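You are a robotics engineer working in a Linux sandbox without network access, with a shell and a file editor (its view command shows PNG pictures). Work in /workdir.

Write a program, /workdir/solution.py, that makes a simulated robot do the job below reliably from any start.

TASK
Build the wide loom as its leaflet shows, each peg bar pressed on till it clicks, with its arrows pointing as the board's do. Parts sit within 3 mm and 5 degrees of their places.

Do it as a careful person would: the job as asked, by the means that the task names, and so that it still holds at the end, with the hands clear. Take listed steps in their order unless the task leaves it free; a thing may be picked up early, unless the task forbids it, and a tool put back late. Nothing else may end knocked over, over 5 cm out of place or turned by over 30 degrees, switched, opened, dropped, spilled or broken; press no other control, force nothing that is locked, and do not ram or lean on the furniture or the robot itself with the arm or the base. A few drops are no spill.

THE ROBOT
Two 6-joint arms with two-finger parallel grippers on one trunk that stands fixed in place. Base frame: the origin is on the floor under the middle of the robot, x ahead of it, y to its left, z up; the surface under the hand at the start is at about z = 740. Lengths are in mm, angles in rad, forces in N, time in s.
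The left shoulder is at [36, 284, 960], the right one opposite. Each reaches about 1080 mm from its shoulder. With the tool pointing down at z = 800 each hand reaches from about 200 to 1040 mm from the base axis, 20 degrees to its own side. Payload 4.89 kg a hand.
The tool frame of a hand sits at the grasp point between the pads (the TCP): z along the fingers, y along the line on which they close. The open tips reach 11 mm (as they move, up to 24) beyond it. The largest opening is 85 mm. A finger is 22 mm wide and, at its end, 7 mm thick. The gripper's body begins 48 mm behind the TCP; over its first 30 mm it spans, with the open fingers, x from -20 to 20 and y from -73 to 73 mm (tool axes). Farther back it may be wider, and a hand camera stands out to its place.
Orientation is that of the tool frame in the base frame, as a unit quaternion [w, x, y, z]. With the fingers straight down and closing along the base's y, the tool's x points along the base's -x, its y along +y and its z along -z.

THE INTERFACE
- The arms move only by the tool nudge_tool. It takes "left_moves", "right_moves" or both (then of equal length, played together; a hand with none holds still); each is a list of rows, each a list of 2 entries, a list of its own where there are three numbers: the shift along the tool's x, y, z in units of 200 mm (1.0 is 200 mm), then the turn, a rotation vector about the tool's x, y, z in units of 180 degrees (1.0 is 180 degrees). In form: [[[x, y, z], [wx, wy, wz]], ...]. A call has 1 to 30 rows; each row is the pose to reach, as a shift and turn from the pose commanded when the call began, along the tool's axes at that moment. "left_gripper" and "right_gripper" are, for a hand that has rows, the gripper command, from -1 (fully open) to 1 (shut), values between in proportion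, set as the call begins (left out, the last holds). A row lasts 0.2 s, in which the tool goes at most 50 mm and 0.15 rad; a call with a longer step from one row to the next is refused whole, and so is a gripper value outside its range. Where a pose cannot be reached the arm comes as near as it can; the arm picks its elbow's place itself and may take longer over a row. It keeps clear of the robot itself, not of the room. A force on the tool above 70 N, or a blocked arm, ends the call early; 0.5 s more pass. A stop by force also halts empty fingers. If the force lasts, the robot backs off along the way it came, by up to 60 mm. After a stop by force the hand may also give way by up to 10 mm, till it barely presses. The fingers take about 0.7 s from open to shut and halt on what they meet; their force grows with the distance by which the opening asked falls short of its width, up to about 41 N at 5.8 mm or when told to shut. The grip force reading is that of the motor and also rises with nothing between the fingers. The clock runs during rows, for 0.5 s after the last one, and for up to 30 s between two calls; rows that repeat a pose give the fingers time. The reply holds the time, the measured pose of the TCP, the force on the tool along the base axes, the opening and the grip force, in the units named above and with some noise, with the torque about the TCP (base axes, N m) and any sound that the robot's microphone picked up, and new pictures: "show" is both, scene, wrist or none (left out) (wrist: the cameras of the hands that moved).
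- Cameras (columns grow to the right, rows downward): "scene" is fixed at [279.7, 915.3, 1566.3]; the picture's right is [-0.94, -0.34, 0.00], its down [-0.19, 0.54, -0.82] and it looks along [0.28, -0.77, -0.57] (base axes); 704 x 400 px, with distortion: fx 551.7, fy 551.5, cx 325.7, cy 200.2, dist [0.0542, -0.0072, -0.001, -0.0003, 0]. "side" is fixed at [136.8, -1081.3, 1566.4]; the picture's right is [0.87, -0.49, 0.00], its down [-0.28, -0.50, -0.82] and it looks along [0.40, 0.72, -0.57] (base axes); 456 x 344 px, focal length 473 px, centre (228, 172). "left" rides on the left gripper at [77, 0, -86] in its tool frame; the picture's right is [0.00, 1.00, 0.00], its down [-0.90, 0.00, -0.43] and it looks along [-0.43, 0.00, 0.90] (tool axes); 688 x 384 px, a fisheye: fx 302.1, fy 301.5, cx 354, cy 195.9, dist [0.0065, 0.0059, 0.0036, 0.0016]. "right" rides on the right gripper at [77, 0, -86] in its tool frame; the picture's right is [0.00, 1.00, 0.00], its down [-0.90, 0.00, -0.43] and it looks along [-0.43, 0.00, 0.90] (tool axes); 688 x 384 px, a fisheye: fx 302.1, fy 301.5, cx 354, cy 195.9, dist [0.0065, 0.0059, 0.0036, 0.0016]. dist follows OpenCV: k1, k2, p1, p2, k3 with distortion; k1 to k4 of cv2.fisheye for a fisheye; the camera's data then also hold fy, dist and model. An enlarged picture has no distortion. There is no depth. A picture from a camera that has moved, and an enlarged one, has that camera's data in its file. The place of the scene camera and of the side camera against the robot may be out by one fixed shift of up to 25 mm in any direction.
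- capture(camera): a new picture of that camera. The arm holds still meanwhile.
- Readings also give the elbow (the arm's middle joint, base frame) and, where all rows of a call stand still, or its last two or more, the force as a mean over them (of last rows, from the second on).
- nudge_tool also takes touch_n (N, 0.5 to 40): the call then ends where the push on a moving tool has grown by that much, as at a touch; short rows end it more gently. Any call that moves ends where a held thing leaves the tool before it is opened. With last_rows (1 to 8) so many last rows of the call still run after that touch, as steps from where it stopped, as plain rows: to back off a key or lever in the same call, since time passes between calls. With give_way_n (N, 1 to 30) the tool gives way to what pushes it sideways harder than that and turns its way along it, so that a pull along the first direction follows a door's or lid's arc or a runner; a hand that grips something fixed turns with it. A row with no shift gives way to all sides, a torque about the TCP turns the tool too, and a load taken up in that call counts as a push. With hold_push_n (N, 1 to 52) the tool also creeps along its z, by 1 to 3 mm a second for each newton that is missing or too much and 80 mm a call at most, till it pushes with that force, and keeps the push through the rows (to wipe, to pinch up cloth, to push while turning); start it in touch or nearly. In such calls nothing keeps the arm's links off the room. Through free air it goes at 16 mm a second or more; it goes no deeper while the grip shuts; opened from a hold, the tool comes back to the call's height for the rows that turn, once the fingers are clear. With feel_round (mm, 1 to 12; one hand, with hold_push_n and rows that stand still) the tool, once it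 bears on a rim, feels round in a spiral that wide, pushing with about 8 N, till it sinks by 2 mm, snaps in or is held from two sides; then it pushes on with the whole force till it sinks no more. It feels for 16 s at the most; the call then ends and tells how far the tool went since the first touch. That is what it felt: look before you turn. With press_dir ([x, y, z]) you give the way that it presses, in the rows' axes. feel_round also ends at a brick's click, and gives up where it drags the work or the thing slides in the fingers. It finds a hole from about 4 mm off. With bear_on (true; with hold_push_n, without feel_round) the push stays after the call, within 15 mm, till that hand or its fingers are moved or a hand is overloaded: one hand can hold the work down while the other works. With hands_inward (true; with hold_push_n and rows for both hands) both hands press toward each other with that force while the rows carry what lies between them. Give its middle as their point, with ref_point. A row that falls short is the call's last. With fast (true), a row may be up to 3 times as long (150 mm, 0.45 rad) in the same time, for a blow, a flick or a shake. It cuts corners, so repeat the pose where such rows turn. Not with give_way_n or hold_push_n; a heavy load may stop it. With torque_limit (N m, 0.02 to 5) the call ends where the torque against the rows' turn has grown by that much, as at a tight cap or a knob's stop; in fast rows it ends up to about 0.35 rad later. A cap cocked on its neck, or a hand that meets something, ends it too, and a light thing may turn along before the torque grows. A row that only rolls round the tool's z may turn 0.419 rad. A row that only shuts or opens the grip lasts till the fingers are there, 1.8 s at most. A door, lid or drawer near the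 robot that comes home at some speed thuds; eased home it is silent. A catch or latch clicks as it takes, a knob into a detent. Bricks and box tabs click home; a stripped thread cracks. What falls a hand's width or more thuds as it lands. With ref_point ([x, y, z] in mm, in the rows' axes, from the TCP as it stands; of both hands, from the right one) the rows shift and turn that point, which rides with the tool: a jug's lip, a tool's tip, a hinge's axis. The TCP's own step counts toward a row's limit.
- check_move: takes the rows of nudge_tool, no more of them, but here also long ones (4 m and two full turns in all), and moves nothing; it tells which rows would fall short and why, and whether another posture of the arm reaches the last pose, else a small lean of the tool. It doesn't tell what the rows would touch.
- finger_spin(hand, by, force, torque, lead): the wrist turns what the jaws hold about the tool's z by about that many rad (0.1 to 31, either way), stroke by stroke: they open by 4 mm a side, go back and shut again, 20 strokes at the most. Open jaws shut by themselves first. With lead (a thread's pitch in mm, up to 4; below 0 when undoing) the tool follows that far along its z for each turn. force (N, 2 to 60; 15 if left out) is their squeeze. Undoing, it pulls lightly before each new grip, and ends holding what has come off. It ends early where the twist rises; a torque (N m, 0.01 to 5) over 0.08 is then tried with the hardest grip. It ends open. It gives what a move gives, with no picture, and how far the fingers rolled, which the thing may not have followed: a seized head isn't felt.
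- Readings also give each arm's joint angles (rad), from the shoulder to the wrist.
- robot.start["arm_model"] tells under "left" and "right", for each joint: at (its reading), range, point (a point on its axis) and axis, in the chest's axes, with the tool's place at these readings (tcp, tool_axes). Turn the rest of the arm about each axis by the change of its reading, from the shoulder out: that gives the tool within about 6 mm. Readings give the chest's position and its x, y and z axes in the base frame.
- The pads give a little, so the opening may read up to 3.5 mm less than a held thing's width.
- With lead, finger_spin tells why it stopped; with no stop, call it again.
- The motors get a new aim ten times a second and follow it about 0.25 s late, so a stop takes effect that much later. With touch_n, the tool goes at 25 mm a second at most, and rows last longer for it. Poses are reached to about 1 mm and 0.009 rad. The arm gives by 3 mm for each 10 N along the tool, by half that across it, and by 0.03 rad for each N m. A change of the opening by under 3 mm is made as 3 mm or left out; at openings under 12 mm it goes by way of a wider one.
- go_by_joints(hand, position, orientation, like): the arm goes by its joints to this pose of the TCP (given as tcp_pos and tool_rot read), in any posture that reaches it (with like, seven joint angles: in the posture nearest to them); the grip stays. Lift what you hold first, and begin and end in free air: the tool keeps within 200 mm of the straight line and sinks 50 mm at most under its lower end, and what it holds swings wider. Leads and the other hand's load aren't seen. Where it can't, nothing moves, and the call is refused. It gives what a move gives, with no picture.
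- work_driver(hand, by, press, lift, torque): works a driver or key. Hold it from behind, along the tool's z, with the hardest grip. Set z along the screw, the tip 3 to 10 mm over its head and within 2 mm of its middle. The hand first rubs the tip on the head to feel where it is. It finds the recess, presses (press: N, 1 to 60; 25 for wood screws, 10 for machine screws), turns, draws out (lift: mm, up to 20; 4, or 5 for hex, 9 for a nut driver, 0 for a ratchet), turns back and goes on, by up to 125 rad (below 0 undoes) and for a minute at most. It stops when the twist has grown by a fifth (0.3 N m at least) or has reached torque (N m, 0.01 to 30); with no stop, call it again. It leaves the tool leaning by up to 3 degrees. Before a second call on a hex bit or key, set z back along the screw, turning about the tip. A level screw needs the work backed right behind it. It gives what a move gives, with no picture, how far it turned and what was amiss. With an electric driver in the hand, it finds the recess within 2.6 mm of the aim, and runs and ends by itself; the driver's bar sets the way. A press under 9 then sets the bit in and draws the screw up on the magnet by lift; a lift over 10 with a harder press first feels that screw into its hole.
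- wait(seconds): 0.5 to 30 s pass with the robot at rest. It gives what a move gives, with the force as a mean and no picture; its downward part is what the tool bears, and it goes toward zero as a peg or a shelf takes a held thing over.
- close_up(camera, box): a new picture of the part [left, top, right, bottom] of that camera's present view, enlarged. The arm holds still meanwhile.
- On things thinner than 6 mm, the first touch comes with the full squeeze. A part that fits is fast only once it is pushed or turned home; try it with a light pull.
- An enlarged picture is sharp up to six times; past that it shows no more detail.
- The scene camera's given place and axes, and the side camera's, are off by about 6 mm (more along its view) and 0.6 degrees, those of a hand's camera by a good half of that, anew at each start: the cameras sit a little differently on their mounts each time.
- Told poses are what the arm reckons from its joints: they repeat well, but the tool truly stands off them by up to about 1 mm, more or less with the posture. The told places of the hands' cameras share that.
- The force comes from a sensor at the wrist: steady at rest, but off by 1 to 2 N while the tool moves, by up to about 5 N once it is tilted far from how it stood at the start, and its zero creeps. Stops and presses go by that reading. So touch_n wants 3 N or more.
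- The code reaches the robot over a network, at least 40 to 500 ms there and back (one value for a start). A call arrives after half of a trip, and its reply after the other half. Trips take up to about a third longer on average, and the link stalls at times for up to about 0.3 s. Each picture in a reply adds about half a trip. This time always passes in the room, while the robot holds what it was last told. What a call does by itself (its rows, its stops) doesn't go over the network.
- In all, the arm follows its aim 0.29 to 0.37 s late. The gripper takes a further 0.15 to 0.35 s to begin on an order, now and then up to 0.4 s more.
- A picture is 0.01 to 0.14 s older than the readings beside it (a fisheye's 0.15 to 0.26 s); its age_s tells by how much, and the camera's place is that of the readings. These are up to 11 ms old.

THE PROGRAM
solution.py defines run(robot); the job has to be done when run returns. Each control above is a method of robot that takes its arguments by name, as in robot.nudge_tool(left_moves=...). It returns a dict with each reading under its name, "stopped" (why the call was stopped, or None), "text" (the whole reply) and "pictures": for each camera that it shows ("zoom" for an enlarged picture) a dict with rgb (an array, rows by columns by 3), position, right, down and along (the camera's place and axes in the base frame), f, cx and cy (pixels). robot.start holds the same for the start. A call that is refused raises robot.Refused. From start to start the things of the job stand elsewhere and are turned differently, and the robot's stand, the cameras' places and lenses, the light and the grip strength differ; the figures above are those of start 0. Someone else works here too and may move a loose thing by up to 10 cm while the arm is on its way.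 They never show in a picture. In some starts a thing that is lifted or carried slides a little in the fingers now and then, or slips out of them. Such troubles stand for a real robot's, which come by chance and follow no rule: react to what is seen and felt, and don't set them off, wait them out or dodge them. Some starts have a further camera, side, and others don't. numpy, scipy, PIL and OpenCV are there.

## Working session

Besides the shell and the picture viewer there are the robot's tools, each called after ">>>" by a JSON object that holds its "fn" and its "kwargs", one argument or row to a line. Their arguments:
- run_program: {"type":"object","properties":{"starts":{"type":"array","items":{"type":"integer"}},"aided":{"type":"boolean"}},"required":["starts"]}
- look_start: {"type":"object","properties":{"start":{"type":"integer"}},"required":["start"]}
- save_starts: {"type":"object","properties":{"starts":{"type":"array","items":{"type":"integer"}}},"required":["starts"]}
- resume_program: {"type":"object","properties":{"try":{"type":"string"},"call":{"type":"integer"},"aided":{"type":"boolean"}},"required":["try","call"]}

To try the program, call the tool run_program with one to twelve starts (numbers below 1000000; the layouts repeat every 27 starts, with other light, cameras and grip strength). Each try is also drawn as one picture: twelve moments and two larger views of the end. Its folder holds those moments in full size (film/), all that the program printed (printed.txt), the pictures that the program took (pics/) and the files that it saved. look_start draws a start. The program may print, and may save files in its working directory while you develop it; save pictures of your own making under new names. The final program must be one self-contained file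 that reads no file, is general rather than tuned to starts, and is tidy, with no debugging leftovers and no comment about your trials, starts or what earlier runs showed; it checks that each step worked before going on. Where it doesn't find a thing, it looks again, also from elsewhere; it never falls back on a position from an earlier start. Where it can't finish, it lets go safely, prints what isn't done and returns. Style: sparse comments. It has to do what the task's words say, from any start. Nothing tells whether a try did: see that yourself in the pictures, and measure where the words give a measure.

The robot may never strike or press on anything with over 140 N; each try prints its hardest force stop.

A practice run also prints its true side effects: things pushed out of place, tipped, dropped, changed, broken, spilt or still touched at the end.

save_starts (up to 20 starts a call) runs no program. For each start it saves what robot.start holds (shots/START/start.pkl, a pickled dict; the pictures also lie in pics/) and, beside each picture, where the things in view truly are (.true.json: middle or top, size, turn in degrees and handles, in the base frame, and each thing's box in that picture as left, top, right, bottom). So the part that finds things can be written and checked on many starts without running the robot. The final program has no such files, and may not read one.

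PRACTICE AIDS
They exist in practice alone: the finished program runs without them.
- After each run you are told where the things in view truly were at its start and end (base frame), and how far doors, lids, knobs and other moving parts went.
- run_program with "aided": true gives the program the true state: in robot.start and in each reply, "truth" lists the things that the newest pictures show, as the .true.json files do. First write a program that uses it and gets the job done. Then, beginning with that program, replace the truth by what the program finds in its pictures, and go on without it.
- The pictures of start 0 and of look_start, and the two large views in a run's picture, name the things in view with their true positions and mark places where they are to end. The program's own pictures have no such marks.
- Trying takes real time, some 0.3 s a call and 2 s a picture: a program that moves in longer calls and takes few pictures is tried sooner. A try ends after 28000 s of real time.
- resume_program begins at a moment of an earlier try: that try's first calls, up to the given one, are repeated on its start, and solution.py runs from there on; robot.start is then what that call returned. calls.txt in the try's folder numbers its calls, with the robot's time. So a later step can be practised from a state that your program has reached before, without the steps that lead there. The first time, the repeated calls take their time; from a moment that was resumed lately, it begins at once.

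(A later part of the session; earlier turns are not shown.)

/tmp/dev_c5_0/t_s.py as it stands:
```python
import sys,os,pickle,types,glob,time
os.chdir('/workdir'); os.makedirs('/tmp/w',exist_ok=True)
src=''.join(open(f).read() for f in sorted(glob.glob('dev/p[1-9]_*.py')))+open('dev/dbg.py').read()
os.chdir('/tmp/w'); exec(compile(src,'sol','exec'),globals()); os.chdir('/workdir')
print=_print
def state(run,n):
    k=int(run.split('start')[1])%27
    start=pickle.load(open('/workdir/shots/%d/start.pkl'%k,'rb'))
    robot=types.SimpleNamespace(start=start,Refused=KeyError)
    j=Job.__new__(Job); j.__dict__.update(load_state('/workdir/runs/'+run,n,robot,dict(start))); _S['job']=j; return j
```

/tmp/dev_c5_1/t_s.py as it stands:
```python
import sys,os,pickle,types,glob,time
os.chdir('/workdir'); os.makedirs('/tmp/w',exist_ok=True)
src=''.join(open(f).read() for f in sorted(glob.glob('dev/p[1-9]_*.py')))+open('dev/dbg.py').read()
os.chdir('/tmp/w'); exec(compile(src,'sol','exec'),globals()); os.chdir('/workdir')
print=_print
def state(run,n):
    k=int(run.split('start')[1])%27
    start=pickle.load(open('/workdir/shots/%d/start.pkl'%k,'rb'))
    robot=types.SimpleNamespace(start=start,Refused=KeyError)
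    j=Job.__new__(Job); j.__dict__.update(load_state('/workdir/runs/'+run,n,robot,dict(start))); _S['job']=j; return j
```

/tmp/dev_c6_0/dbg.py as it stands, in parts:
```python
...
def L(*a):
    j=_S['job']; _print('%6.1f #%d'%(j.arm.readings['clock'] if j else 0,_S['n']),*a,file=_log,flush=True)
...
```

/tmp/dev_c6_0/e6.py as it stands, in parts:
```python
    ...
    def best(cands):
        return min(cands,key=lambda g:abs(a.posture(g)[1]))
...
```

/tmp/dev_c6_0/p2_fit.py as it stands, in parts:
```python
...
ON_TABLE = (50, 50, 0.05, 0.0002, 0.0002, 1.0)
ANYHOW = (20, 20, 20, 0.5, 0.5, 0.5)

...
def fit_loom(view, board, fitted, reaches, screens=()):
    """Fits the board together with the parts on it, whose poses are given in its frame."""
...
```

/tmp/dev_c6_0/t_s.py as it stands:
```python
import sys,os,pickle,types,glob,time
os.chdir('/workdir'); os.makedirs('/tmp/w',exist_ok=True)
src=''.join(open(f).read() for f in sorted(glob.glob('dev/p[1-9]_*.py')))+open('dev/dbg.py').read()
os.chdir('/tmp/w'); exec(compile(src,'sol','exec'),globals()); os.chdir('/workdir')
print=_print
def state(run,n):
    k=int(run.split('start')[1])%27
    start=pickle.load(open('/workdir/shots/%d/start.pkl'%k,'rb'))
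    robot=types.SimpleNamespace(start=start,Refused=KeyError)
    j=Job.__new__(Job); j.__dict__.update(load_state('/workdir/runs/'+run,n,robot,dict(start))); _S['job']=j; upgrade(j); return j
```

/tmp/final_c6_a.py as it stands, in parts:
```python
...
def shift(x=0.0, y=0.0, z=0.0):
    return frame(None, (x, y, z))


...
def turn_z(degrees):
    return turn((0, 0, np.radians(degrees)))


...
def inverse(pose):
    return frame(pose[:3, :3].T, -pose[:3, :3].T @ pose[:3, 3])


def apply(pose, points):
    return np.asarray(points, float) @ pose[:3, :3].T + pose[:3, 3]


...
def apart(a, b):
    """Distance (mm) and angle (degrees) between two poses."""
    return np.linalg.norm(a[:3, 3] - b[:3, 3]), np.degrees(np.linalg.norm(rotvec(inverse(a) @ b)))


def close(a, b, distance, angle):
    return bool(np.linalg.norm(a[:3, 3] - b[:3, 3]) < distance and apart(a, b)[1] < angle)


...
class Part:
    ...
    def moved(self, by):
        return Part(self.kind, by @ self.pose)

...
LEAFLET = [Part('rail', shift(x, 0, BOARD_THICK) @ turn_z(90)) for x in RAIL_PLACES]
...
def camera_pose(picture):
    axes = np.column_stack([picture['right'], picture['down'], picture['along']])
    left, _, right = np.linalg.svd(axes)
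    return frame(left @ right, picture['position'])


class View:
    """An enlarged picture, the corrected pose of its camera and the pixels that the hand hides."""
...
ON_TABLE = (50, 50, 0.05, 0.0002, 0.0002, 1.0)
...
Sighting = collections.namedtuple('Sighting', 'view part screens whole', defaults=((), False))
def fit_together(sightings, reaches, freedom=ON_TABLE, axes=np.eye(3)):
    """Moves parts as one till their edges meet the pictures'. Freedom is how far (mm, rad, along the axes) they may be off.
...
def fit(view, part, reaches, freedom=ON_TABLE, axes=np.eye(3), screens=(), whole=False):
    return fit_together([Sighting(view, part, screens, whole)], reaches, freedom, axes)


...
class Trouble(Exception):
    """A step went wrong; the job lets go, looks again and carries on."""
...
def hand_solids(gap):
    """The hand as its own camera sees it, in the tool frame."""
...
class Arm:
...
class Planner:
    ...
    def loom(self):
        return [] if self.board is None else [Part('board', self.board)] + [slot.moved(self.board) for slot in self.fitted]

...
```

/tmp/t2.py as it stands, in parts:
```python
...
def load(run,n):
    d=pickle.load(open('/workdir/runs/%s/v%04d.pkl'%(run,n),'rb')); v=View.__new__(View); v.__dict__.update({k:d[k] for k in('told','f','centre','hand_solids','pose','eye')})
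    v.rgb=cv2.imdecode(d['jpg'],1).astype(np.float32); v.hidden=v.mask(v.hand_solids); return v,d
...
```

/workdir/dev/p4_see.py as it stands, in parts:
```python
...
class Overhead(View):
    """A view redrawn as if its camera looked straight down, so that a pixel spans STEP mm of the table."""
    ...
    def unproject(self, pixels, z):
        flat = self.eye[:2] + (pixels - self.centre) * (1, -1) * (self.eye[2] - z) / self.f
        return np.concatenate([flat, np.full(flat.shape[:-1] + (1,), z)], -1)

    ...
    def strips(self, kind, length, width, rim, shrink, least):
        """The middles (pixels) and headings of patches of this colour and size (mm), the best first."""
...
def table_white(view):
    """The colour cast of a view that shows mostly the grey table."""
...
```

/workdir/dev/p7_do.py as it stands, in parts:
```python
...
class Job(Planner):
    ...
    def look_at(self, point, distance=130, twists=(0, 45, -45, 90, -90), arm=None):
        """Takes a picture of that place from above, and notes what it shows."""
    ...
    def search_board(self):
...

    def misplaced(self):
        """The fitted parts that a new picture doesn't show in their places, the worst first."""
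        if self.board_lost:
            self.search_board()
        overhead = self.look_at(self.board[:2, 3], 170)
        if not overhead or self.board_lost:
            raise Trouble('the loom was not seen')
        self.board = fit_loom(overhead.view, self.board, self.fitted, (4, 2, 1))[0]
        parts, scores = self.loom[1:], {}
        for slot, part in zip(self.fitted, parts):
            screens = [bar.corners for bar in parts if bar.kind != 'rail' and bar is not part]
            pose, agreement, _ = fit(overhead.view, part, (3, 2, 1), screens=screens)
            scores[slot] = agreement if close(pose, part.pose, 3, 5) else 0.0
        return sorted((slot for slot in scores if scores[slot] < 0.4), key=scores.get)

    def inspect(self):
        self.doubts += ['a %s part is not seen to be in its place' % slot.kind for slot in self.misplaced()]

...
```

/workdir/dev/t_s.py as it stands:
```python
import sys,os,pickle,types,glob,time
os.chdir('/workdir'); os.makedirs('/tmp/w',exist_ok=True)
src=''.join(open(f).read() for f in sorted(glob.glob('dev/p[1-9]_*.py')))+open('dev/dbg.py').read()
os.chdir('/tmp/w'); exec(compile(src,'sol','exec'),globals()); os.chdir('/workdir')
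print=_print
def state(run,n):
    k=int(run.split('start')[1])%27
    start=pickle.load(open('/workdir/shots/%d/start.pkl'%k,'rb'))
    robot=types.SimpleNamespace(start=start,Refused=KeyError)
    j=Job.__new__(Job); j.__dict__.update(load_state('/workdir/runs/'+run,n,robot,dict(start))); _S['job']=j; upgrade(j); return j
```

View /workdir/pics/a.png

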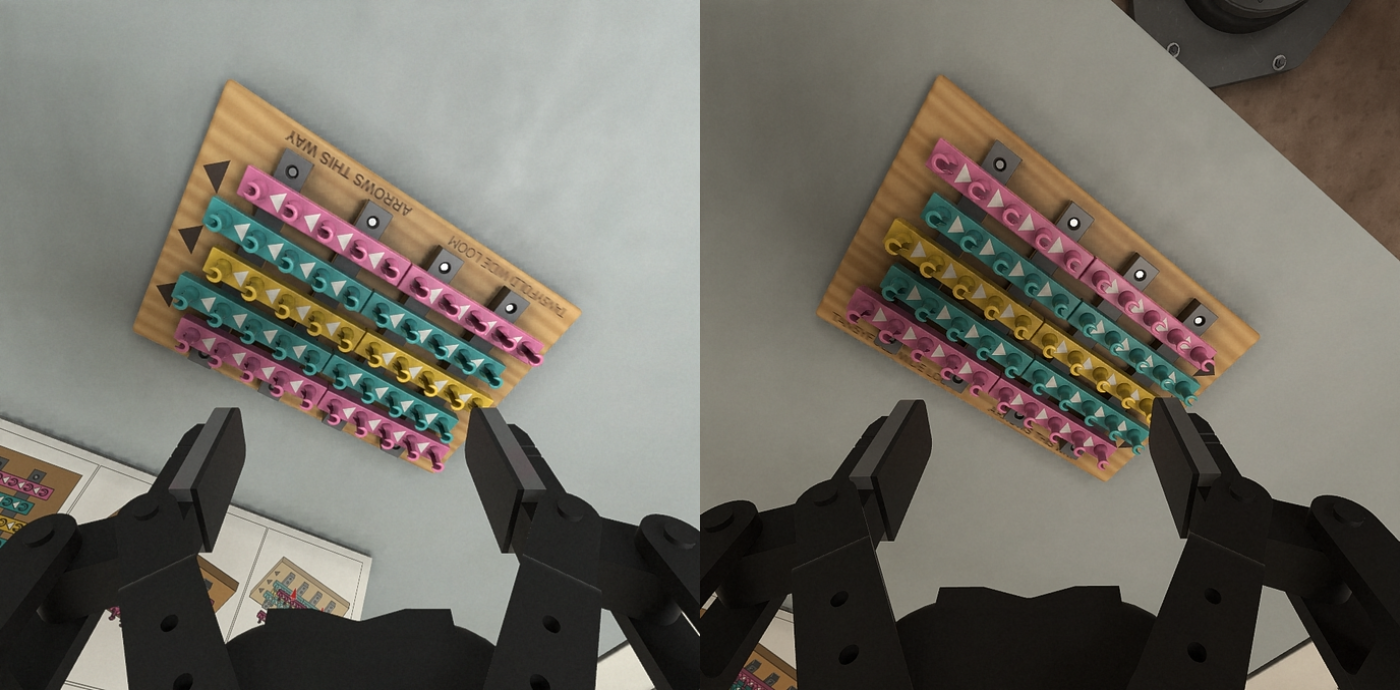

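```bash
cd /workdir && cat > /tmp/t3.py <<'EOF'
exec(open('/workdir/dev/t_s.py').read())
import json
from PIL import Image
for d in sorted(glob.glob('/workdir/runs/03[35]_start*')):
    f=sorted(glob.glob(d+'/pics/*_zoom.png'),key=lambda f:int(f.split('/')[-1].split('_')[0]))[-1]
    pic=json.load(open(f[:-3]+'json')); pic['rgb']=np.array(Image.open(f).convert('RGB'))
    start=pickle.load(open('/workdir/shots/%d/start.pkl'%(int(d.split('start')[1])%27),'rb'))
    arm=Arm(types.SimpleNamespace(start=start),'left',dict(start),None)
    tool=camera_pose(pic)@inverse(arm.told_camera)
    v=View(pic,np.eye(4),[apply(tool,s) for s in hand_solids(73)]); v.rgb/=table_white(v)
    cs=[(x,y) for x in range(480,860,20) for y in range(-160,120,20)]
    o=Overhead(v); best=None
    for pixel,yaw in o.strips('board',270,180,(20,20),3,0.05)[:2]:
        for flip in (0,180):
            p=shift(*o.unproject(pixel,760)[:2],740)@turn_z(yaw+flip)
            p=fit(v,Part('board',p),(20,10,5))[0]
            parts=[s.moved(p) for s in LEAFLET]
            ss=[Sighting(v,Part('board',p),[q.corners for q in parts])]+[Sighting(v,q,[b.corners for b in parts if b.kind!='rail' and b is not q]) for q in parts]
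            r=fit_together(ss,(4,3,2,1.5,1),(50,50,10,.01,.01,1))
            if not best or r[1]>best[1]: best=r
    if not best or best[1]<0.7: print(d[-8:],'no board',best and best[1]); continue
    parts=[s.moved(best[0]) for s in LEAFLET]; out=[]
    for name,fr in (('free',ON_TABLE),('unturned',(50,50,.05,.0002,.0002,.002))):
        res=[]
        for q in parts[:4]:
            p,a,n=fit(v,q,(3,2,1),fr,screens=[b.corners for b in parts[4:]]); res.append((apart(p,q.pose)[0],a,n))
        out.append('%s worst %.1f mm agree %.2f n %d'%(name,max(r[0] for r in res),min(r[1] for r in res),min(r[2] for r in res)))
    res=[fit(v,q,(3,2,1),screens=[b.corners for b in parts[4:] if b is not q])+(q,) for q in parts[4:]]
    print(d[-8:],'%.2f'%best[1],' | '.join(out),'| bars %.1f mm %.2f'%(max(apart(r[0],r[3].pose)[0] for r in res),min(r[1] for r in res)))
EOF
python3 /tmp/t3.py
```

```text
start108 no board 0.063
start109 0.92 free worst 0.4 mm agree 0.90 n 38 | unturned worst 0.3 mm agree 0.93 n 40 | bars 0.8 mm 0.80
start110 0.92 free worst 0.9 mm agree 0.80 n 47 | unturned worst 0.7 mm agree 0.80 n 46 | bars 0.2 mm 0.75
start111 0.89 free worst 1.1 mm agree 0.79 n 46 | unturned worst 0.8 mm agree 0.81 n 46 | bars 0.3 mm 0.72
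start112 0.90 free worst 1.1 mm agree 0.78 n 45 | unturned worst 0.4 mm agree 0.76 n 45 | bars 0.3 mm 0.69
start113 0.91 free worst 0.8 mm agree 0.84 n 45 | unturned worst 0.5 mm agree 0.82 n 45 | bars 0.4 mm 0.75
start114 0.94 free worst 0.9 mm agree 0.86 n 45 | unturned worst 0.5 mm agree 0.86 n 45 | bars 0.4 mm 0.75
start115 0.94 free worst 0.6 mm agree 0.88 n 47 | unturned worst 0.5 mm agree 0.88 n 47 | bars 0.2 mm 0.77
start116 0.88 free worst 0.5 mm agree 0.86 n 59 | unturned worst 0.4 mm agree 0.89 n 59 | bars 0.4 mm 0.65
start117 0.93 free worst 0.2 mm agree 0.91 n 48 | unturned worst 0.3 mm agree 0.90 n 46 | bars 0.6 mm 0.70
start118 0.94 free worst 1.2 mm agree 0.92 n 44 | unturned worst 0.4 mm agree 0.91 n 44 | bars 0.3 mm 0.72
start119 0.90 free worst 0.4 mm agree 0.90 n 55 | unturned worst 0.4 mm agree 0.90 n 55 | bars 0.8 mm 0.69
start120 0.90 free worst 0.9 mm agree 0.83 n 46 | unturned worst 0.5 mm agree 0.78 n 45 | bars 0.2 mm 0.71
start121 0.93 free worst 1.0 mm agree 0.86 n 47 | unturned worst 0.5 mm agree 0.82 n 47 | bars 0.3 mm 0.76
start122 0.90 free worst 1.0 mm agree 0.83 n 45 | unturned worst 0.6 mm agree 0.75 n 47 | bars 0.3 mm 0.69
start123 0.92 free worst 1.0 mm agree 0.86 n 46 | unturned worst 0.7 mm agree 0.78 n 46 | bars 0.2 mm 0.74
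start124 0.90 free worst 1.8 mm agree 0.76 n 47 | unturned worst 0.8 mm agree 0.74 n 47 | bars 0.2 mm 0.76
start125 0.90 free worst 0.8 mm agree 0.90 n 45 | unturned worst 0.3 mm agree 0.90 n 45 | bars 0.3 mm 0.63
start126 0.93 free worst 0.8 mm agree 0.85 n 45 | unturned worst 0.5 mm agree 0.81 n 46 | bars 0.2 mm 0.77
start127 0.92 free worst 0.4 mm agree 0.91 n 51 | unturned worst 0.3 mm agree 0.90 n 51 | bars 0.7 mm 0.65
start128 0.89 free worst 3.5 mm agree 0.80 n 45 | unturned worst 0.6 mm agree 0.78 n 45 | bars 0.2 mm 0.72
start129 0.91 free worst 1.4 mm agree 0.82 n 46 | unturned worst 0.7 mm agree 0.84 n 46 | bars 0.2 mm 0.72
start130 no board 0.0926672038678485
start131 0.88 free worst 0.9 mm agree 0.82 n 44 | unturned worst 0.5 mm agree 0.84 n 45 | bars 0.3 mm 0.68
```

```bash
cd /workdir && python3 - <<'EOF'
s=open('dev/p7_do.py').read()
a=s.index("    def misplaced(self):"); b=s.index("    def inspect(self):")
new='''    def judge_loom(self, twist):
        """For each fitted part, how well a new picture shows it in its place."""
        if self.board_lost:
            self.search_board()
        overhead = self.look_at(self.board[:2, 3], 170, (twist, 0.6 * twist, twist + 30))
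        if self.board_lost:
            raise Trouble('the board is not where it was')
        if not overhead:
            return
        self.board = fit_loom(overhead.view, self.board, self.fitted, (4, 2, 1))[0]
        parts = self.loom[1:]
        for slot, part in zip(self.fitted, parts):
            screens = [bar.corners for bar in parts if bar.kind != 'rail' and bar is not part]
            pose, agreement, _ = fit(overhead.view, part, (3, 2, 1), UNTURNED if part.kind == 'rail' else ON_TABLE, screens=screens)
            yield slot, agreement * close(pose, part.pose, 3, 5)

    def misplaced(self):
        """The fitted parts that are not seen in their places from any of three sides, the worst first."""
        scores = dict.fromkeys(self.fitted, 0.0)
        for twist in (0, 100, -100):
            if min(scores.values()) < 0.4:
                scores.update((slot, max(score, scores[slot])) for slot, score in list(self.judge_loom(twist)))
        return sorted((slot for slot in scores if scores[slot] < 0.4), key=scores.get)

'''
new='''    def judge_loom(self, twist):
        """For each fitted part, how well a new picture shows it in its place."""
        if self.board_lost:
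            self.search_board()
        overhead = self.look_at(self.board[:2, 3], 170, (twist, 0.6 * twist, twist + 30))
        if self.board_lost:
            raise Trouble('the board is not where it was')
        scores = np.zeros(len(self.fitted))
        if overhead:
            self.board = fit_loom(overhead.view, self.board, self.fitted, (4, 2, 1))[0]
            parts = self.loom[1:]
            for index, part in enumerate(parts):
                screens = [bar.corners for bar in parts if bar.kind != 'rail' and bar is not part]
                freedom = UNTURNED if part.kind == 'rail' else ON_TABLE  # the bars hide too much of a rail to tell its turn
                pose, agreement, _ = fit(overhead.view, part, (3, 2, 1), freedom, screens=screens)
                scores[index] = agreement * close(pose, part.pose, 3, 5)
        return scores

    def misplaced(self):
        """The fitted parts that are not seen in their places from any of three sides, the worst first."""
        scores = self.judge_loom(0)
        for twist in (100, -100):
            if (scores < 0.4).any():
                scores = np.maximum(scores, self.judge_loom(twist))
        return [self.fitted[index] for index in np.argsort(scores) if scores[index] < 0.4]

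'''
open('dev/p7_do.py','w').write(s[:a]+new+s[b:])
s=open('dev/p2_fit.py').read()
s=s.replace("ANYHOW = (20,","UNTURNED = (50, 50, 0.05, 0.0002, 0.0002, 0.002)\nANYHOW = (20,")
open('dev/p2_fit.py','w').write(s)
EOF
cat > dev/res.py <<'EOF'

_j=Job.judge_loom
def judge_loom(self,twist):
    r=_j(self,twist); L('JUDGE',twist,np.round(r,2)); return r
Job.judge_loom=judge_loom
_in=Job.inspect
def inspect(self):
    _in(self); self.judge_loom(100); self.judge_loom(-100)
Job.inspect=inspect
EOF
./mk.sh dbg.py res.py
```

```text
1829 solution.py
```

>>> {"fn": "run_program", "kwargs": {
  "starts": [120,128],
  "aided": true
}}

```text
start 120: the program ran to its end; ended at 1837 s after 807 calls; force stops 0; side effects: none; picture: runs/036_start120/film.png
truly, at the start (base frame, mm): loom board middle [678.0, -50.0, 755.0], turned -90.0 degrees; stud rail middle [709.0, -319.0, 748.0], turned 154.0 degrees; stud rail middle [846.0, 43.0, 748.0], turned 4.0 degrees; stud rail middle [860.0, -118.0, 748.0], turned -3.0 degrees; stud rail middle [720.0, 226.0, 748.0], turned -33.0 degrees; pink peg bar middle [604.0, -278.0, 748.0], turned -150.0 degrees; pink peg bar middle [805.0, -140.0, 748.0], turned -106.0 degrees; teal peg bar middle [395.0, -193.0, 748.0], turned 55.0 degrees; teal peg bar middle [595.0, 225.0, 748.0], turned 180.0 degrees; yellow peg bar middle [518.0, -130.0, 748.0], turned -92.0 degrees; yellow peg bar middle [607.0, 290.0, 748.0], turned 176.0 degrees; teal peg bar middle [713.0, -206.0, 748.0], turned -174.0 degrees; teal peg bar middle [935.0, 183.0, 748.0], turned -57.0 degrees; pink peg bar middle [553.0, 130.0, 748.0], turned -107.0 degrees; pink peg bar middle [476.0, -26.0, 748.0], turned -3.0 degrees; small gear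 middle [716.0, -455.0, 768.0], turned -90.0 degrees
truly, at the end (base frame, mm): loom board middle [678.0, -50.0, 755.0], turned -90.0 degrees; stud rail middle [681.0, -125.0, 768.0], turned 90.0 degrees; stud rail middle [681.0, -25.0, 768.0], turned 90.0 degrees; stud rail middle [681.0, -75.0, 768.0], turned -90.0 degrees; stud rail middle [681.0, 25.0, 768.0], turned 90.0 degrees; pink peg bar middle [729.0, -95.0, 785.0], turned -90.0 degrees; pink peg bar middle [633.0, -95.0, 785.0], turned -90.0 degrees; teal peg bar middle [657.0, -105.0, 785.0], turned -90.0 degrees; teal peg bar middle [705.0, -5.0, 785.0], turned -90.0 degrees; yellow peg bar middle [681.0, -95.0, 785.0], turned -90.0 degrees; yellow peg bar middle [681.0, 5.0, 785.0], turned -89.0 degrees; teal peg bar middle [705.0, -105.0, 785.0], turned -90.0 degrees; teal peg bar middle [657.0, -5.0, 785.0], turned -90.0 degrees; pink peg bar middle [633.0, 5.0, 785.0], turned -90.0 degrees; pink peg bar middle [729.0, 5.0, 785.0], turned -89.0 degrees; large gear middle [616.0, -505.0, 767.0], turned -90.0 degrees
fitted 14 []

start 128: the program ran to its end; ended at 1339 s after 624 calls; force stops 0; side effects: none; picture: runs/036_start128/film.png
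truly, at the start (base frame, mm): loom board middle [612.0, -40.0, 755.0], turned 87.0 degrees; stud rail middle [988.0, -239.0, 748.0], turned 20.0 degrees; stud rail middle [960.0, -3.0, 748.0], turned 6.0 degrees; stud rail middle [856.0, -193.0, 748.0], turned -89.0 degrees; stud rail middle [1007.0, 80.0, 748.0], turned 3.0 degrees; pink peg bar middle [890.0, 2.0, 748.0], turned 126.0 degrees; pink peg bar middle [882.0, 139.0, 748.0], turned -108.0 degrees; teal peg bar middle [607.0, -276.0, 748.0], turned -13.0 degrees; teal peg bar middle [605.0, 190.0, 748.0], turned 95.0 degrees; yellow peg bar middle [902.0, -376.0, 748.0], turned -38.0 degrees; yellow peg bar middle [948.0, 238.0, 748.0], turned -176.0 degrees; teal peg bar middle [818.0, -117.0, 748.0], turned -154.0 degrees; teal peg bar middle [763.0, 16.0, 748.0], turned 117.0 degrees; pink peg bar middle [743.0, 214.0, 748.0], turned 92.0 degrees; pink peg bar middle [790.0, -306.0, 748.0], turned 118.0 degrees; large gear middle [766.0, -505.0, 767.0], turned -90.0 degrees
truly, at the end (base frame, mm): loom board middle [612.0, -40.0, 755.0], turned 87.0 degrees; stud rail middle [609.0, -65.0, 768.0], turned 87.0 degrees; stud rail middle [613.0, 35.0, 768.0], turned 87.0 degrees; stud rail middle [606.0, -115.0, 768.0], turned -93.0 degrees; stud rail middle [611.0, -15.0, 768.0], turned 87.0 degrees; pink peg bar middle [559.0, -93.0, 785.0], turned 87.0 degrees; pink peg bar middle [564.0, 7.0, 785.0], turned 87.0 degrees; teal peg bar middle [584.0, -84.0, 785.0], turned 87.0 degrees; teal peg bar middle [637.0, 14.0, 785.0], turned 87.0 degrees; yellow peg bar middle [607.0, -95.0, 785.0], turned 87.0 degrees; yellow peg bar middle [612.0, 5.0, 785.0], turned 88.0 degrees; teal peg bar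 middle [632.0, -86.0, 785.0], turned 87.0 degrees; teal peg bar middle [589.0, 16.0, 785.0], turned 87.0 degrees; pink peg bar middle [660.0, 2.0, 785.0], turned 88.0 degrees; pink peg bar middle [655.0, -98.0, 785.0], turned 87.0 degrees; large gear middle [766.0, -505.0, 767.0], turned -90.0 degrees
fitted 14 []
```

```bash
cd /workdir && grep -h "JUDGE\|MISPL" runs/036_start*/log.txt; grep "PICK\|PUT\|PRINT T\|LOCATE\|  gap" runs/036_start120/log.txt | grep -B4 -A2 "did not get" | cut -c1-130
```

```text
1818.0 #801 JUDGE 0 [0.86 0.96 0.83 0.9  0.99 0.94 0.98 0.73 0.75 0.99 0.99 0.97 0.96 0.98]
1818.0 #801 MISPLACED []
1822.9 #803 JUDGE 100 [0.96 0.85 0.88 0.92 0.7  0.65 0.69 0.85 0.98 0.89 0.99 0.86 0.93 0.95]
1831.2 #806 JUDGE -100 [1.   0.92 0.93 0.96 0.98 0.82 0.74 1.   0.97 0.8  0.97 1.   1.   0.95]
1320.6 #618 JUDGE 0 [0.82 0.76 0.96 0.83 0.8  0.78 0.74 0.99 0.71 0.97 0.86 1.   0.98 0.97]
1320.6 #618 MISPLACED []
1325.4 #620 JUDGE 100 [0.88 0.91 0.93 0.8  0.76 0.67 0.98 0.85 0.96 0.69 0.94 0.99 0.93 0.95]
1333.5 #623 JUDGE -100 [0.94 0.96 0.97 0.89 0.96 0.78 0.99 0.79 0.99 0.77 1.   0.92 1.   0.97]
1056.2 #452 PUT teal@435,-190 y30 r-6 m0.00 [449 -196 769 lean 64]
1081.5 #461 PICK right teal@434,-191 y30 r-0 m1.78 use 0 cost 10 [443 -186 778 lean 0]
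1095.1 #468    gap 67.2/67.3
1131.6 #487 PICK right pink@476,-27 y-3 r90 m1.68 use 1 cost 57 [465 -42 761 lean 30]
1147.2 #494 PRINT Trying again: the fingers did not get hold of a part
1151.7 #496 PICK right pink@603,-279 y-150 r90 m1.69 use 1 cost 59 [587 -270 761 lean 30]
1168.8 #504    gap 67.2/67.3
--
1511.3 #661 PICK right pink@812,-133 y-109 r90 m1.45 use 2 cost 122 [812 -133 766 lean 0]
1526.3 #669    gap 26.0/25.8
1526.3 #669 PUT pink@655,-270 y0 r90 m0.00 [655 -269 765 lean 0]
1544.8 #677 PICK right pink@654,-270 y0 r90 m1.62 use 1 cost 59 [644 -285 761 lean 30]
1560.9 #684 PRINT Trying again: the fingers did not get hold of a part
1565.8 #686 PICK right pink@644,-251 y-12 r90 m1.71 use 1 cost 58 [650 -269 761 lean 30]
1584.9 #695 PRINT Trying again: the fingers did not get hold of a part
1589.2 #697 PICK right pink@662,-241 y1 r103 m1.77 use 2 cost 126 [662 -241 766 lean 0]
1602.8 #705    gap 26.8/27.8
--
1620.5 #713 PICK right pink@639,-271 y-30 r103 m1.86 use 2 cost 124 [639 -271 766 lean 0]
1635.0 #721    gap 27.2/27.8
1635.0 #721 PUT pink@630,-270 y0 r103 m0.00 [631 -269 765 lean 0]
1652.1 #729 PICK right pink@630,-268 y-0 r90 m1.68 use 1 cost 59 [619 -283 761 lean 30]
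1668.5 #736 PRINT Trying again: the fingers did not get hold of a part
1674.5 #739 PICK right pink@624,-252 y-5 r90 m1.56 use 1 cost 59 [632 -269 761 lean 30]
1690.0 #746    gap 67.2/67.3
```

```bash
cd /workdir; cat mk.sh; ./mk.sh; wc -l solution.py; md5sum solution.py; grep -n "truth\|dbg\|open(" solution.py | head; ls runs | tail -5
```

```text
#!/bin/bash
cd /workdir; cat dev/p[1-9]_*.py "${@/#/dev/}" > solution.py; python3 -m py_compile solution.py && wc -l solution.py
1707 solution.py
1707 solution.py
3cc5bea1cc095da364c6cfc18238225e  solution.py
035_start129
035_start130
035_start131
036_start120
036_start128
```

```bash
cd /workdir; sed -n 1,420p solution.py
```

```text
"""Builds the wide loom: four stud rails on the board, then the yellow, teal and pink peg bars.

Lengths are in mm. A pose is a 4 x 4 matrix in the base frame. A part's x axis runs along it
(for the board and the bars: the way the arrows point) and its origin is the middle of its underside.
"""
import collections
import functools
import itertools

import cv2
import numpy as np
from scipy import ndimage
from scipy.spatial.transform import Rotation

TABLE_Z = 740.0
SAFE_Z = TABLE_Z + 72  # nothing that lies on the table, the finished loom included, stands this high
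BOARD_THICK, RAIL_THICK, BAR_THICK, BAR_HEIGHT = 20.0, 11.5, 9.0, 26.0
RAIL_PLACES = (-75.0, -25.0, 25.0, 75.0)
BAR_PLACES = {
    'yellow': [(x, 0.0) for x in (-55.0, 45.0)],
    'teal': [(x, y) for y in (-24.0, 24.0) for x in (-45.0, 55.0)],
    'pink': [(x, y) for y in (-48.0, 48.0) for x in (-55.0, 45.0)],
}
KINDS = ('rail', *BAR_PLACES)
TIPPED = 103.0  # the roll of a bar that lies on its edge and its pegs' caps
RAIL_ROLLS, BAR_ROLLS = (0, 90, -90, 142, -142), (0, 90, -90, TIPPED, -TIPPED)  # how they can lie on a level top
PEGS = (-40.0, -20.0, 0.0, 20.0, 40.0)
UP = np.array([0.0, 0.0, 1.0])


# ---------------------------------------------------------------- poses

def frame(rotation=None, origin=(0, 0, 0)):
    pose = np.eye(4)
    if rotation is not None:
        pose[:3, :3] = rotation
    pose[:3, 3] = origin
    return pose


def shift(x=0.0, y=0.0, z=0.0):
    return frame(None, (x, y, z))


def turn(vector):
    return frame(cv2.Rodrigues(np.asarray(vector, float))[0])


def turn_x(degrees):
    return turn((np.radians(degrees), 0, 0))


def turn_y(degrees):
    return turn((0, np.radians(degrees), 0))


def turn_z(degrees):
    return turn((0, 0, np.radians(degrees)))


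def rotvec(pose):
    return Rotation.from_matrix(pose[:3, :3]).as_rotvec()


def inverse(pose):
    return frame(pose[:3, :3].T, -pose[:3, :3].T @ pose[:3, 3])


def apply(pose, points):
    return np.asarray(points, float) @ pose[:3, :3].T + pose[:3, 3]


def heading(pose):
    return np.degrees(np.arctan2(pose[1, 0], pose[0, 0]))


def apart(a, b):
    """Distance (mm) and angle (degrees) between two poses."""
    return np.linalg.norm(a[:3, 3] - b[:3, 3]), np.degrees(np.linalg.norm(rotvec(inverse(a) @ b)))


def close(a, b, distance, angle):
    return bool(np.linalg.norm(a[:3, 3] - b[:3, 3]) < distance and apart(a, b)[1] < angle)


def unit(vectors):
    return vectors / np.maximum(np.linalg.norm(vectors, axis=-1, keepdims=True), 1e-9)


DOWN = turn_y(180)


# ---------------------------------------------------------------- shapes

def block(low, high):
    return np.array(list(itertools.product(*zip(low, high))), float)


def ring(x, z, radius, count=14, front=np.inf):
    angles = np.arange(count) * 2 * np.pi / count
    return np.column_stack([x + np.minimum(radius * np.cos(angles), front), radius * np.sin(angles), np.full(count, z)])


def arrow(x, y, z, length, width):
    return np.array([[x, y - width / 2, z], [x + length, y, z], [x, y + width / 2, z]])


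class Shape:
    """A block with rounded edges, convex knobs and flat marks on its top, and the colour contrasts that show them.

    Blur is how many pixels too far out the block's outline appears; crisp is the weight of any sharp step in brightness."""

    def __init__(self, low, high, rounding, knobs, marks, contrast, mark_contrast, blur=0.0, crisp=0.0):
        self.body = block(low, high)
        self.core = block(np.add(low, rounding), np.subtract(high, rounding))
        self.rounding, self.knobs, self.marks, self.blur, self.crisp = rounding, knobs, marks, blur, crisp
        self.contrast, self.mark_contrast = np.array(contrast, float), np.array(mark_contrast, float)
        self.solids = [self.body] + knobs
        self.low, self.high = np.vstack(self.solids).min(0), np.vstack(self.solids).max(0)
        self.corners = block(self.low, self.high)
        self.middle = (self.low + self.high) / 2
        groups = [self.body] + ([np.vstack(knobs)] if high[1] < 10 else knobs)
        self.boxes = np.array([[(group.max(0) + group.min(0)) / 2, np.ptp(group, axis=0) / 2] for group in groups])


def bar_shape(contrast):
    pegs = []
    for x in PEGS:
        pegs.append(np.vstack([ring(x, 9, 5.4, front=4.4), ring(x, 11.5, 4.9, front=4.0), ring(x, 14.5, 3.1, front=2.0)]))
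        pegs.append(np.vstack([ring(x, z, 3.0, front=1.9) for z in (14, 24.5)]))
        pegs.append(np.vstack([ring(x, z, 4.2, front=3.3) for z in (24.7, 25.8)]))
    marks = [arrow(x + 6.75, 0, BAR_THICK, 7.0, 12.2) for x in PEGS[:-1]]
    return Shape((-49.45, -7.9, 0), (49.45, 7.9, BAR_THICK - 0.1), 0.15, pegs, marks, contrast, np.negative(contrast))


def rail_shape():
    studs = [np.vstack([ring(x, RAIL_THICK, 3), ring(x, RAIL_THICK + 5, 2.5)]) for x in (-48, -24, 0, 24, 48)]
    holes = [ring(x, RAIL_THICK, 3.55, 20) for x in (-63, 63)]
    return Shape((-72, -8.1, 0), (72, 8.1, RAIL_THICK), 0.4, studs, holes, (-1.1, -0.1, 0.9), DARK, 0.15, 3.0)


def board_shape():
    pins = [np.vstack([ring(x, 20, 3, 8), ring(x, 30, 3, 8)]) + (0, y, 0) for x in RAIL_PLACES for y in (-63, 63)]
    marks = [arrow(108.5, y, BOARD_THICK, 12, 20.4) for y in (-40, 0, 40)]
    return Shape((-125, -85, 0), (125, 80, BOARD_THICK), 2.6, pins, marks, (1, 0, -1), DARK, -0.4)


DARK = (-1 / 3, -1 / 3, -1 / 3)
SHAPES = {'board': board_shape(), 'rail': rail_shape(), 'yellow': bar_shape((0, 1, -1)),
          'teal': bar_shape((-1, 0.5, 0.5)), 'pink': bar_shape((0.5, -1, 0.5))}


class Part:
    def __init__(self, kind, pose, mark=0.0):
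        self.kind, self.pose, self.shape = kind, pose, SHAPES[kind]
        self.mark = mark  # how well it was seen

    def moved(self, by):
        return Part(self.kind, by @ self.pose)

    @property
    def middle(self):
        return apply(self.pose, self.shape.middle)

    @property
    def corners(self):
        return apply(self.pose, self.shape.corners)

    @property
    def spine(self):
        return apply(self.pose, self.shape.middle + np.outer(np.linspace(-0.9, 0.9, 13), (self.shape.high[0], 0, 0)))

    @property
    def keel(self):
        return self.spine + self.pose[:3, 2] * (BAR_THICK / 2 - self.shape.middle[2])

    @property
    def solids(self):
        return [apply(self.pose, solid) for solid in self.shape.solids]

    @property
    def roll(self):
        """Its turn about its own length in degrees: 0 when it stands upright."""
        return np.degrees(np.arctan2(self.pose[2, 1], self.pose[2, 2]))

    @property
    def upright(self):
        return self.pose[2, 2] > 0.95

    @property
    def on_side(self):
        return abs(self.pose[2, 1]) > 0.994

    @property
    def across(self):
        return unit(np.cross(UP, self.pose[:3, 0]))

    @property
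    def top(self):
        points = np.vstack(self.solids)
        return points[points[:, 2] > points[:, 2].max() - 1].mean(0)

    @property
    def settled(self):
        """How it will lie on the table once it has been put down."""
        return resting(self.kind, self.middle, heading(self.pose), np.clip(90 * round(self.roll / 90), -90, 90))


def resting(kind, position, yaw, roll, height=TABLE_Z):
    """A part that lies level at this height, its middle over the position."""
    part = Part(kind, turn_z(yaw) @ turn_x(roll))
    return part.moved(shift(*(position[:2] - part.middle[:2]), height - np.vstack(part.solids)[:, 2].min()))


LEAFLET = [Part('rail', shift(x, 0, BOARD_THICK) @ turn_z(90)) for x in RAIL_PLACES]
LEAFLET += [Part(kind, shift(x, y, BOARD_THICK + RAIL_THICK)) for kind, places in BAR_PLACES.items() for x, y in places]


# ---------------------------------------------------------------- fitting shapes to pictures

def camera_pose(picture):
    axes = np.column_stack([picture['right'], picture['down'], picture['along']])
    left, _, right = np.linalg.svd(axes)
    return frame(left @ right, picture['position'])


class View:
    """An enlarged picture, the corrected pose of its camera and the pixels that the hand hides."""

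    def __init__(self, picture, mount, hand_solids=()):
        self.rgb = np.asarray(picture['rgb'], np.float32)
        self.told = camera_pose(picture)
        self.f, self.centre = picture['f'], np.array([picture['cx'], picture['cy']])
        self.hand_solids = hand_solids
        self.set_mount(mount)

    def set_mount(self, mount):
        self.pose = self.told @ mount
        self.eye = self.pose[:3, 3]
        self.hidden = self.mask(self.hand_solids)

    def project(self, points):
        local = (points - self.eye) @ self.pose[:3, :3]
        return local[..., :2] / np.maximum(local[..., 2:], 1.0) * self.f + self.centre

    def mask(self, solids):
        mask = np.zeros(self.rgb.shape[:2], np.uint8)
        for solid in solids:
            if ((solid - self.eye) @ self.pose[:3, 2]).min() > 1.0:
                cv2.fillConvexPoly(mask, cv2.convexHull(np.clip(self.project(solid), -2e4, 2e4).astype(np.int32)), 1)
        return mask

    def sample(self, pixels, image=None, outside=0):
        pixels = np.atleast_3d(pixels[None] if pixels.ndim == 2 else pixels).astype(np.float32)
        if image is None:
            return cv2.remap(self.rgb, pixels, None, cv2.INTER_LINEAR, borderMode=cv2.BORDER_REPLICATE)
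        return cv2.remap(image, pixels, None, cv2.INTER_NEAREST, borderValue=outside)

    def sees(self, points):
        return self.sample(self.project(points), self.hidden, 1).reshape(points.shape[:-1]) == 0


def flatten(points, eye):
    """Where the lines of sight to the points cross a level plane 100 mm under the eye."""
    return (points[:, :2] - eye[:2]) * (100 / np.maximum(eye[2] - points[:, 2:], 1.0))


def contour(solid, eye):
    return solid[cv2.convexHull(flatten(solid, eye).astype(np.float32), returnPoints=False)[:, 0]]


def covered(points, loop, eye, margin):
    corners = flatten(loop, eye)
    sides = unit(np.roll(corners, -1, 0) - corners)
    normals = np.column_stack([sides[:, 1], -sides[:, 0]])
    return (flatten(points, eye) @ normals.T - (corners * normals).sum(1)).max(1) < margin


def walk(loop, spacing):
    """Evenly spaced points round a loop, with their directions."""
    sides = np.roll(loop, -1, 0) - loop
    lengths = np.linalg.norm(sides, axis=1)
    ends = np.cumsum(lengths)
    at = np.arange(spacing / 2, ends[-1], spacing)
    index = np.searchsorted(ends, at)
    directions = unit(sides[index])
    return loop[index] + directions * (at - ends[index] + lengths[index])[:, None], directions


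def outline(shape, pose, eye, screens=(), spacing=1.5, whole=False):
    """The edge points of a shape that the eye sees: place, direction and whether they belong to a mark.

    Pegs, studs and pins only hide edges, unless whole is set."""
    loops = [contour(apply(pose, solid), eye) for solid in [shape.core] + shape.knobs]
    others = [contour(solid, eye) for solid in screens]
    edges = [(loop, loops[:i] + loops[i + 1:], False) for i, loop in enumerate(loops if whole else loops[:1])]
    if unit(eye - apply(pose, (0, 0, shape.marks[0][0, 2]))) @ pose[:3, 2] > 0.4:
        edges += [(contour(apply(pose, mark), eye), loops[1:], True) for mark in shape.marks]
    found = []
    for loop, hiding, is_mark in edges:
        points, directions = walk(loop, spacing * (0.6 if is_mark else 1.0))
        keep = np.ones(len(points), bool)
        for other in hiding + others:
            keep &= ~covered(points, other, eye, 0.6 * 100 / (eye[2] - loop[0, 2]))
        found.append(np.column_stack([points, directions, np.full(len(points), is_mark)])[keep])
    found = np.vstack(found)
    return found[:, :3], found[:, 3:6], found[:, 6] > 0


def find_edges(view, shape, pose, reach, screens=(), whole=False):
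    """For each visible edge point: its place, the direction in which moving it moves its image outward, and how
    far out (mm) the edge in the picture lies, NaN where there is none."""
    distance = np.linalg.norm(pose[:3, 3] - view.eye)
    spacing = max(1.2, 3 * distance / view.f, (shape.high[0] - shape.low[0]) / 110)
    points, directions, is_mark = outline(shape, pose, view.eye, screens, spacing, whole)
    outward = unit(np.cross(points - view.eye, directions))
    points = points + outward * ~is_mark[:, None] * (shape.rounding + shape.blur * distance / view.f)
    if len(points):
        keep = view.sees(points + outward * (reach + 0.5)) & view.sees(points - outward * (reach + 0.5))
        points, directions, is_mark, outward = points[keep], directions[keep], is_mark[keep], outward[keep]
    if not len(points):
        return points, outward, np.zeros(0)
    pixels = view.project(points)
    along = unit(view.project(points + 0.1 * directions) - pixels)
    normals = np.column_stack([along[:, 1], -along[:, 0]])
    scale = ((view.project(points + 0.1 * outward) - pixels) * normals).sum(1) / 0.1
    normals, scale = normals * np.sign(scale)[:, None], np.abs(scale)
    span = int(np.ceil(reach * np.median(scale))) + 1
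    steps = np.arange(-span - 4, span + 5)
    grid = pixels[:, None] + steps[:, None] * normals[:, None]
    profile = sum(view.sample(grid + k * along[:, None]) for k in (-1, 0, 1)) / 3
    contrast = np.where(is_mark[:, None], shape.mark_contrast, shape.contrast)
    level = (np.log(profile + 12) * contrast[:, None]).sum(2)
    drop = (level[:, 2:-6] + level[:, 3:-5] - level[:, 5:-3] - level[:, 6:-2]) / 2
    light = np.log(profile.mean(2) + 12)
    drop += shape.crisp * np.abs(light[:, 3:-5] - light[:, 5:-3] - (light[:, 1:-7] - light[:, 7:-1]) / 3)
    best = np.argmax(np.minimum(drop, 0.6 + 0.2 * drop) * (1 - 0.4 * (steps[4:-4] / span) ** 2), 1)
    rows = np.arange(len(points))
    window = profile[rows[:, None], best[:, None] + np.arange(1, 8)]
    change = np.diff((window * (window[:, -2] - window[:, 1])[:, None]).sum(2), axis=1)
    change = np.maximum(change - 0.3 * change.max(1, keepdims=True), 0) + 1e-9
    offset = (best - span + change @ np.arange(-2.5, 3) / change.sum(1)) / scale
    offset[(drop[rows, best] < 0.07) | (best == 0) | (best == 2 * span)] = np.nan
    return points, outward, offset


def weights(misfit, scale):
    return np.nan_to_num(1 / (1 + (misfit / scale) ** 2) ** 2)


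def nudged(pose, step, pivot):
    return frame(None, pivot + step[:3]) @ turn(step[3:]) @ frame(None, -pivot) @ pose


ON_TABLE = (50, 50, 0.05, 0.0002, 0.0002, 1.0)
UNTURNED = (50, 50, 0.05, 0.0002, 0.0002, 0.002)
ANYHOW = (20, 20, 20, 0.5, 0.5, 0.5)

# A part that is expected in a view; screens are other solids in the way.
Sighting = collections.namedtuple('Sighting', 'view part screens whole', defaults=((), False))


def fit_together(sightings, reaches, freedom=ON_TABLE, axes=np.eye(3)):
    """Moves parts as one till their edges meet the pictures'. Freedom is how far (mm, rad, along the axes) they may be off.

    Returns the first part's pose, the share of the visible edge points that agree with it, and their number."""
    first = sightings[0].part
    motion, moved = np.eye(4), np.zeros(6)
    slack = np.kron(np.eye(2), axes) / freedom
    stiffness = 0.5 * slack @ slack.T
    pixel = np.mean([np.linalg.norm(first.middle - sighting.view.eye) / sighting.view.f for sighting in sightings])
    for reach in reaches:
        edges = [find_edges(view, part.shape, motion @ part.pose, reach, screens, whole) for view, part, screens, whole in sightings]
        points, outward, offset = map(np.concatenate, zip(*edges))
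        if np.isfinite(offset).sum() < 12:
            return motion @ first.pose, 0.0, len(points)
        pivot = apply(motion, first.middle)
        slopes = np.hstack([outward, np.cross(points - pivot, outward)])
        step = np.zeros(6)
        for scale in np.maximum(reach * np.array([1.5, 0.8, 0.5, 0.35]), 1.2 * pixel):
            weighted = slopes.T * weights(offset - slopes @ step, scale)
            step = np.linalg.solve(weighted @ slopes + stiffness, weighted @ np.nan_to_num(offset) - stiffness @ moved)
        motion, moved = nudged(motion, step, pivot), moved + step
    return motion @ first.pose, np.mean(np.abs(offset - slopes @ step) < 0.25 + 0.9 * pixel), len(points)


def fit(view, part, reaches, freedom=ON_TABLE, axes=np.eye(3), screens=(), whole=False):
    return fit_together([Sighting(view, part, screens, whole)], reaches, freedom, axes)


def fit_loom(view, board, fitted, reaches, screens=()):
    """Fits the board together with the parts on it, whose poses are given in its frame."""
    parts = [slot.moved(board) for slot in fitted]
    sightings = [Sighting(view, Part('board', board), [*screens] + [part.corners for part in parts])]
    for part in parts:
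        if view.sees(part.spine).any():
            bars = [bar.corners for bar in parts if bar.kind != 'rail' and bar is not part]
            sightings.append(Sighting(view, part, [*screens] + bars))
    return fit_together(sightings, reaches)


def calibrate(views, board):
    """The camera's true pose in its told frame, from views of the board that the hand took at several turns."""
    mount = np.eye(4)
    moved = np.zeros(9)
    stiffness = np.diag(1 / np.array([5, 5, 12, 0.01, 0.01, 0.01, 50, 50, 1.0]) ** 2)
    for reach in (6, 4, 2.5, 1.5, 1.0, 1.0):
        slopes, offsets = [], []
        for view in views:
            view.set_mount(mount)
            points, outward, offset = find_edges(view, SHAPES['board'], board, reach)
            by_camera = np.hstack([outward @ view.pose[:3, :3], np.cross(points - view.eye, outward) @ view.pose[:3, :3]])
            slopes.append(np.hstack([-by_camera, outward[:, :2], np.cross(points - board[:3, 3], outward)[:, 2:]]))
            offsets.append(offset)
        slopes, offset, step = np.vstack(slopes), np.concatenate(offsets), np.zeros(9)
        for scale in np.maximum(reach * np.array([1.5, 0.8, 0.5]), 0.8):
            weighted = slopes.T * weights(offset - slopes @ step, scale)
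            step = np.linalg.solve(weighted @ slopes + stiffness, weighted @ np.nan_to_num(offset) - stiffness @ moved)
        moved += step
        mount = mount @ shift(*step[:3]) @ turn(step[3:6])
```

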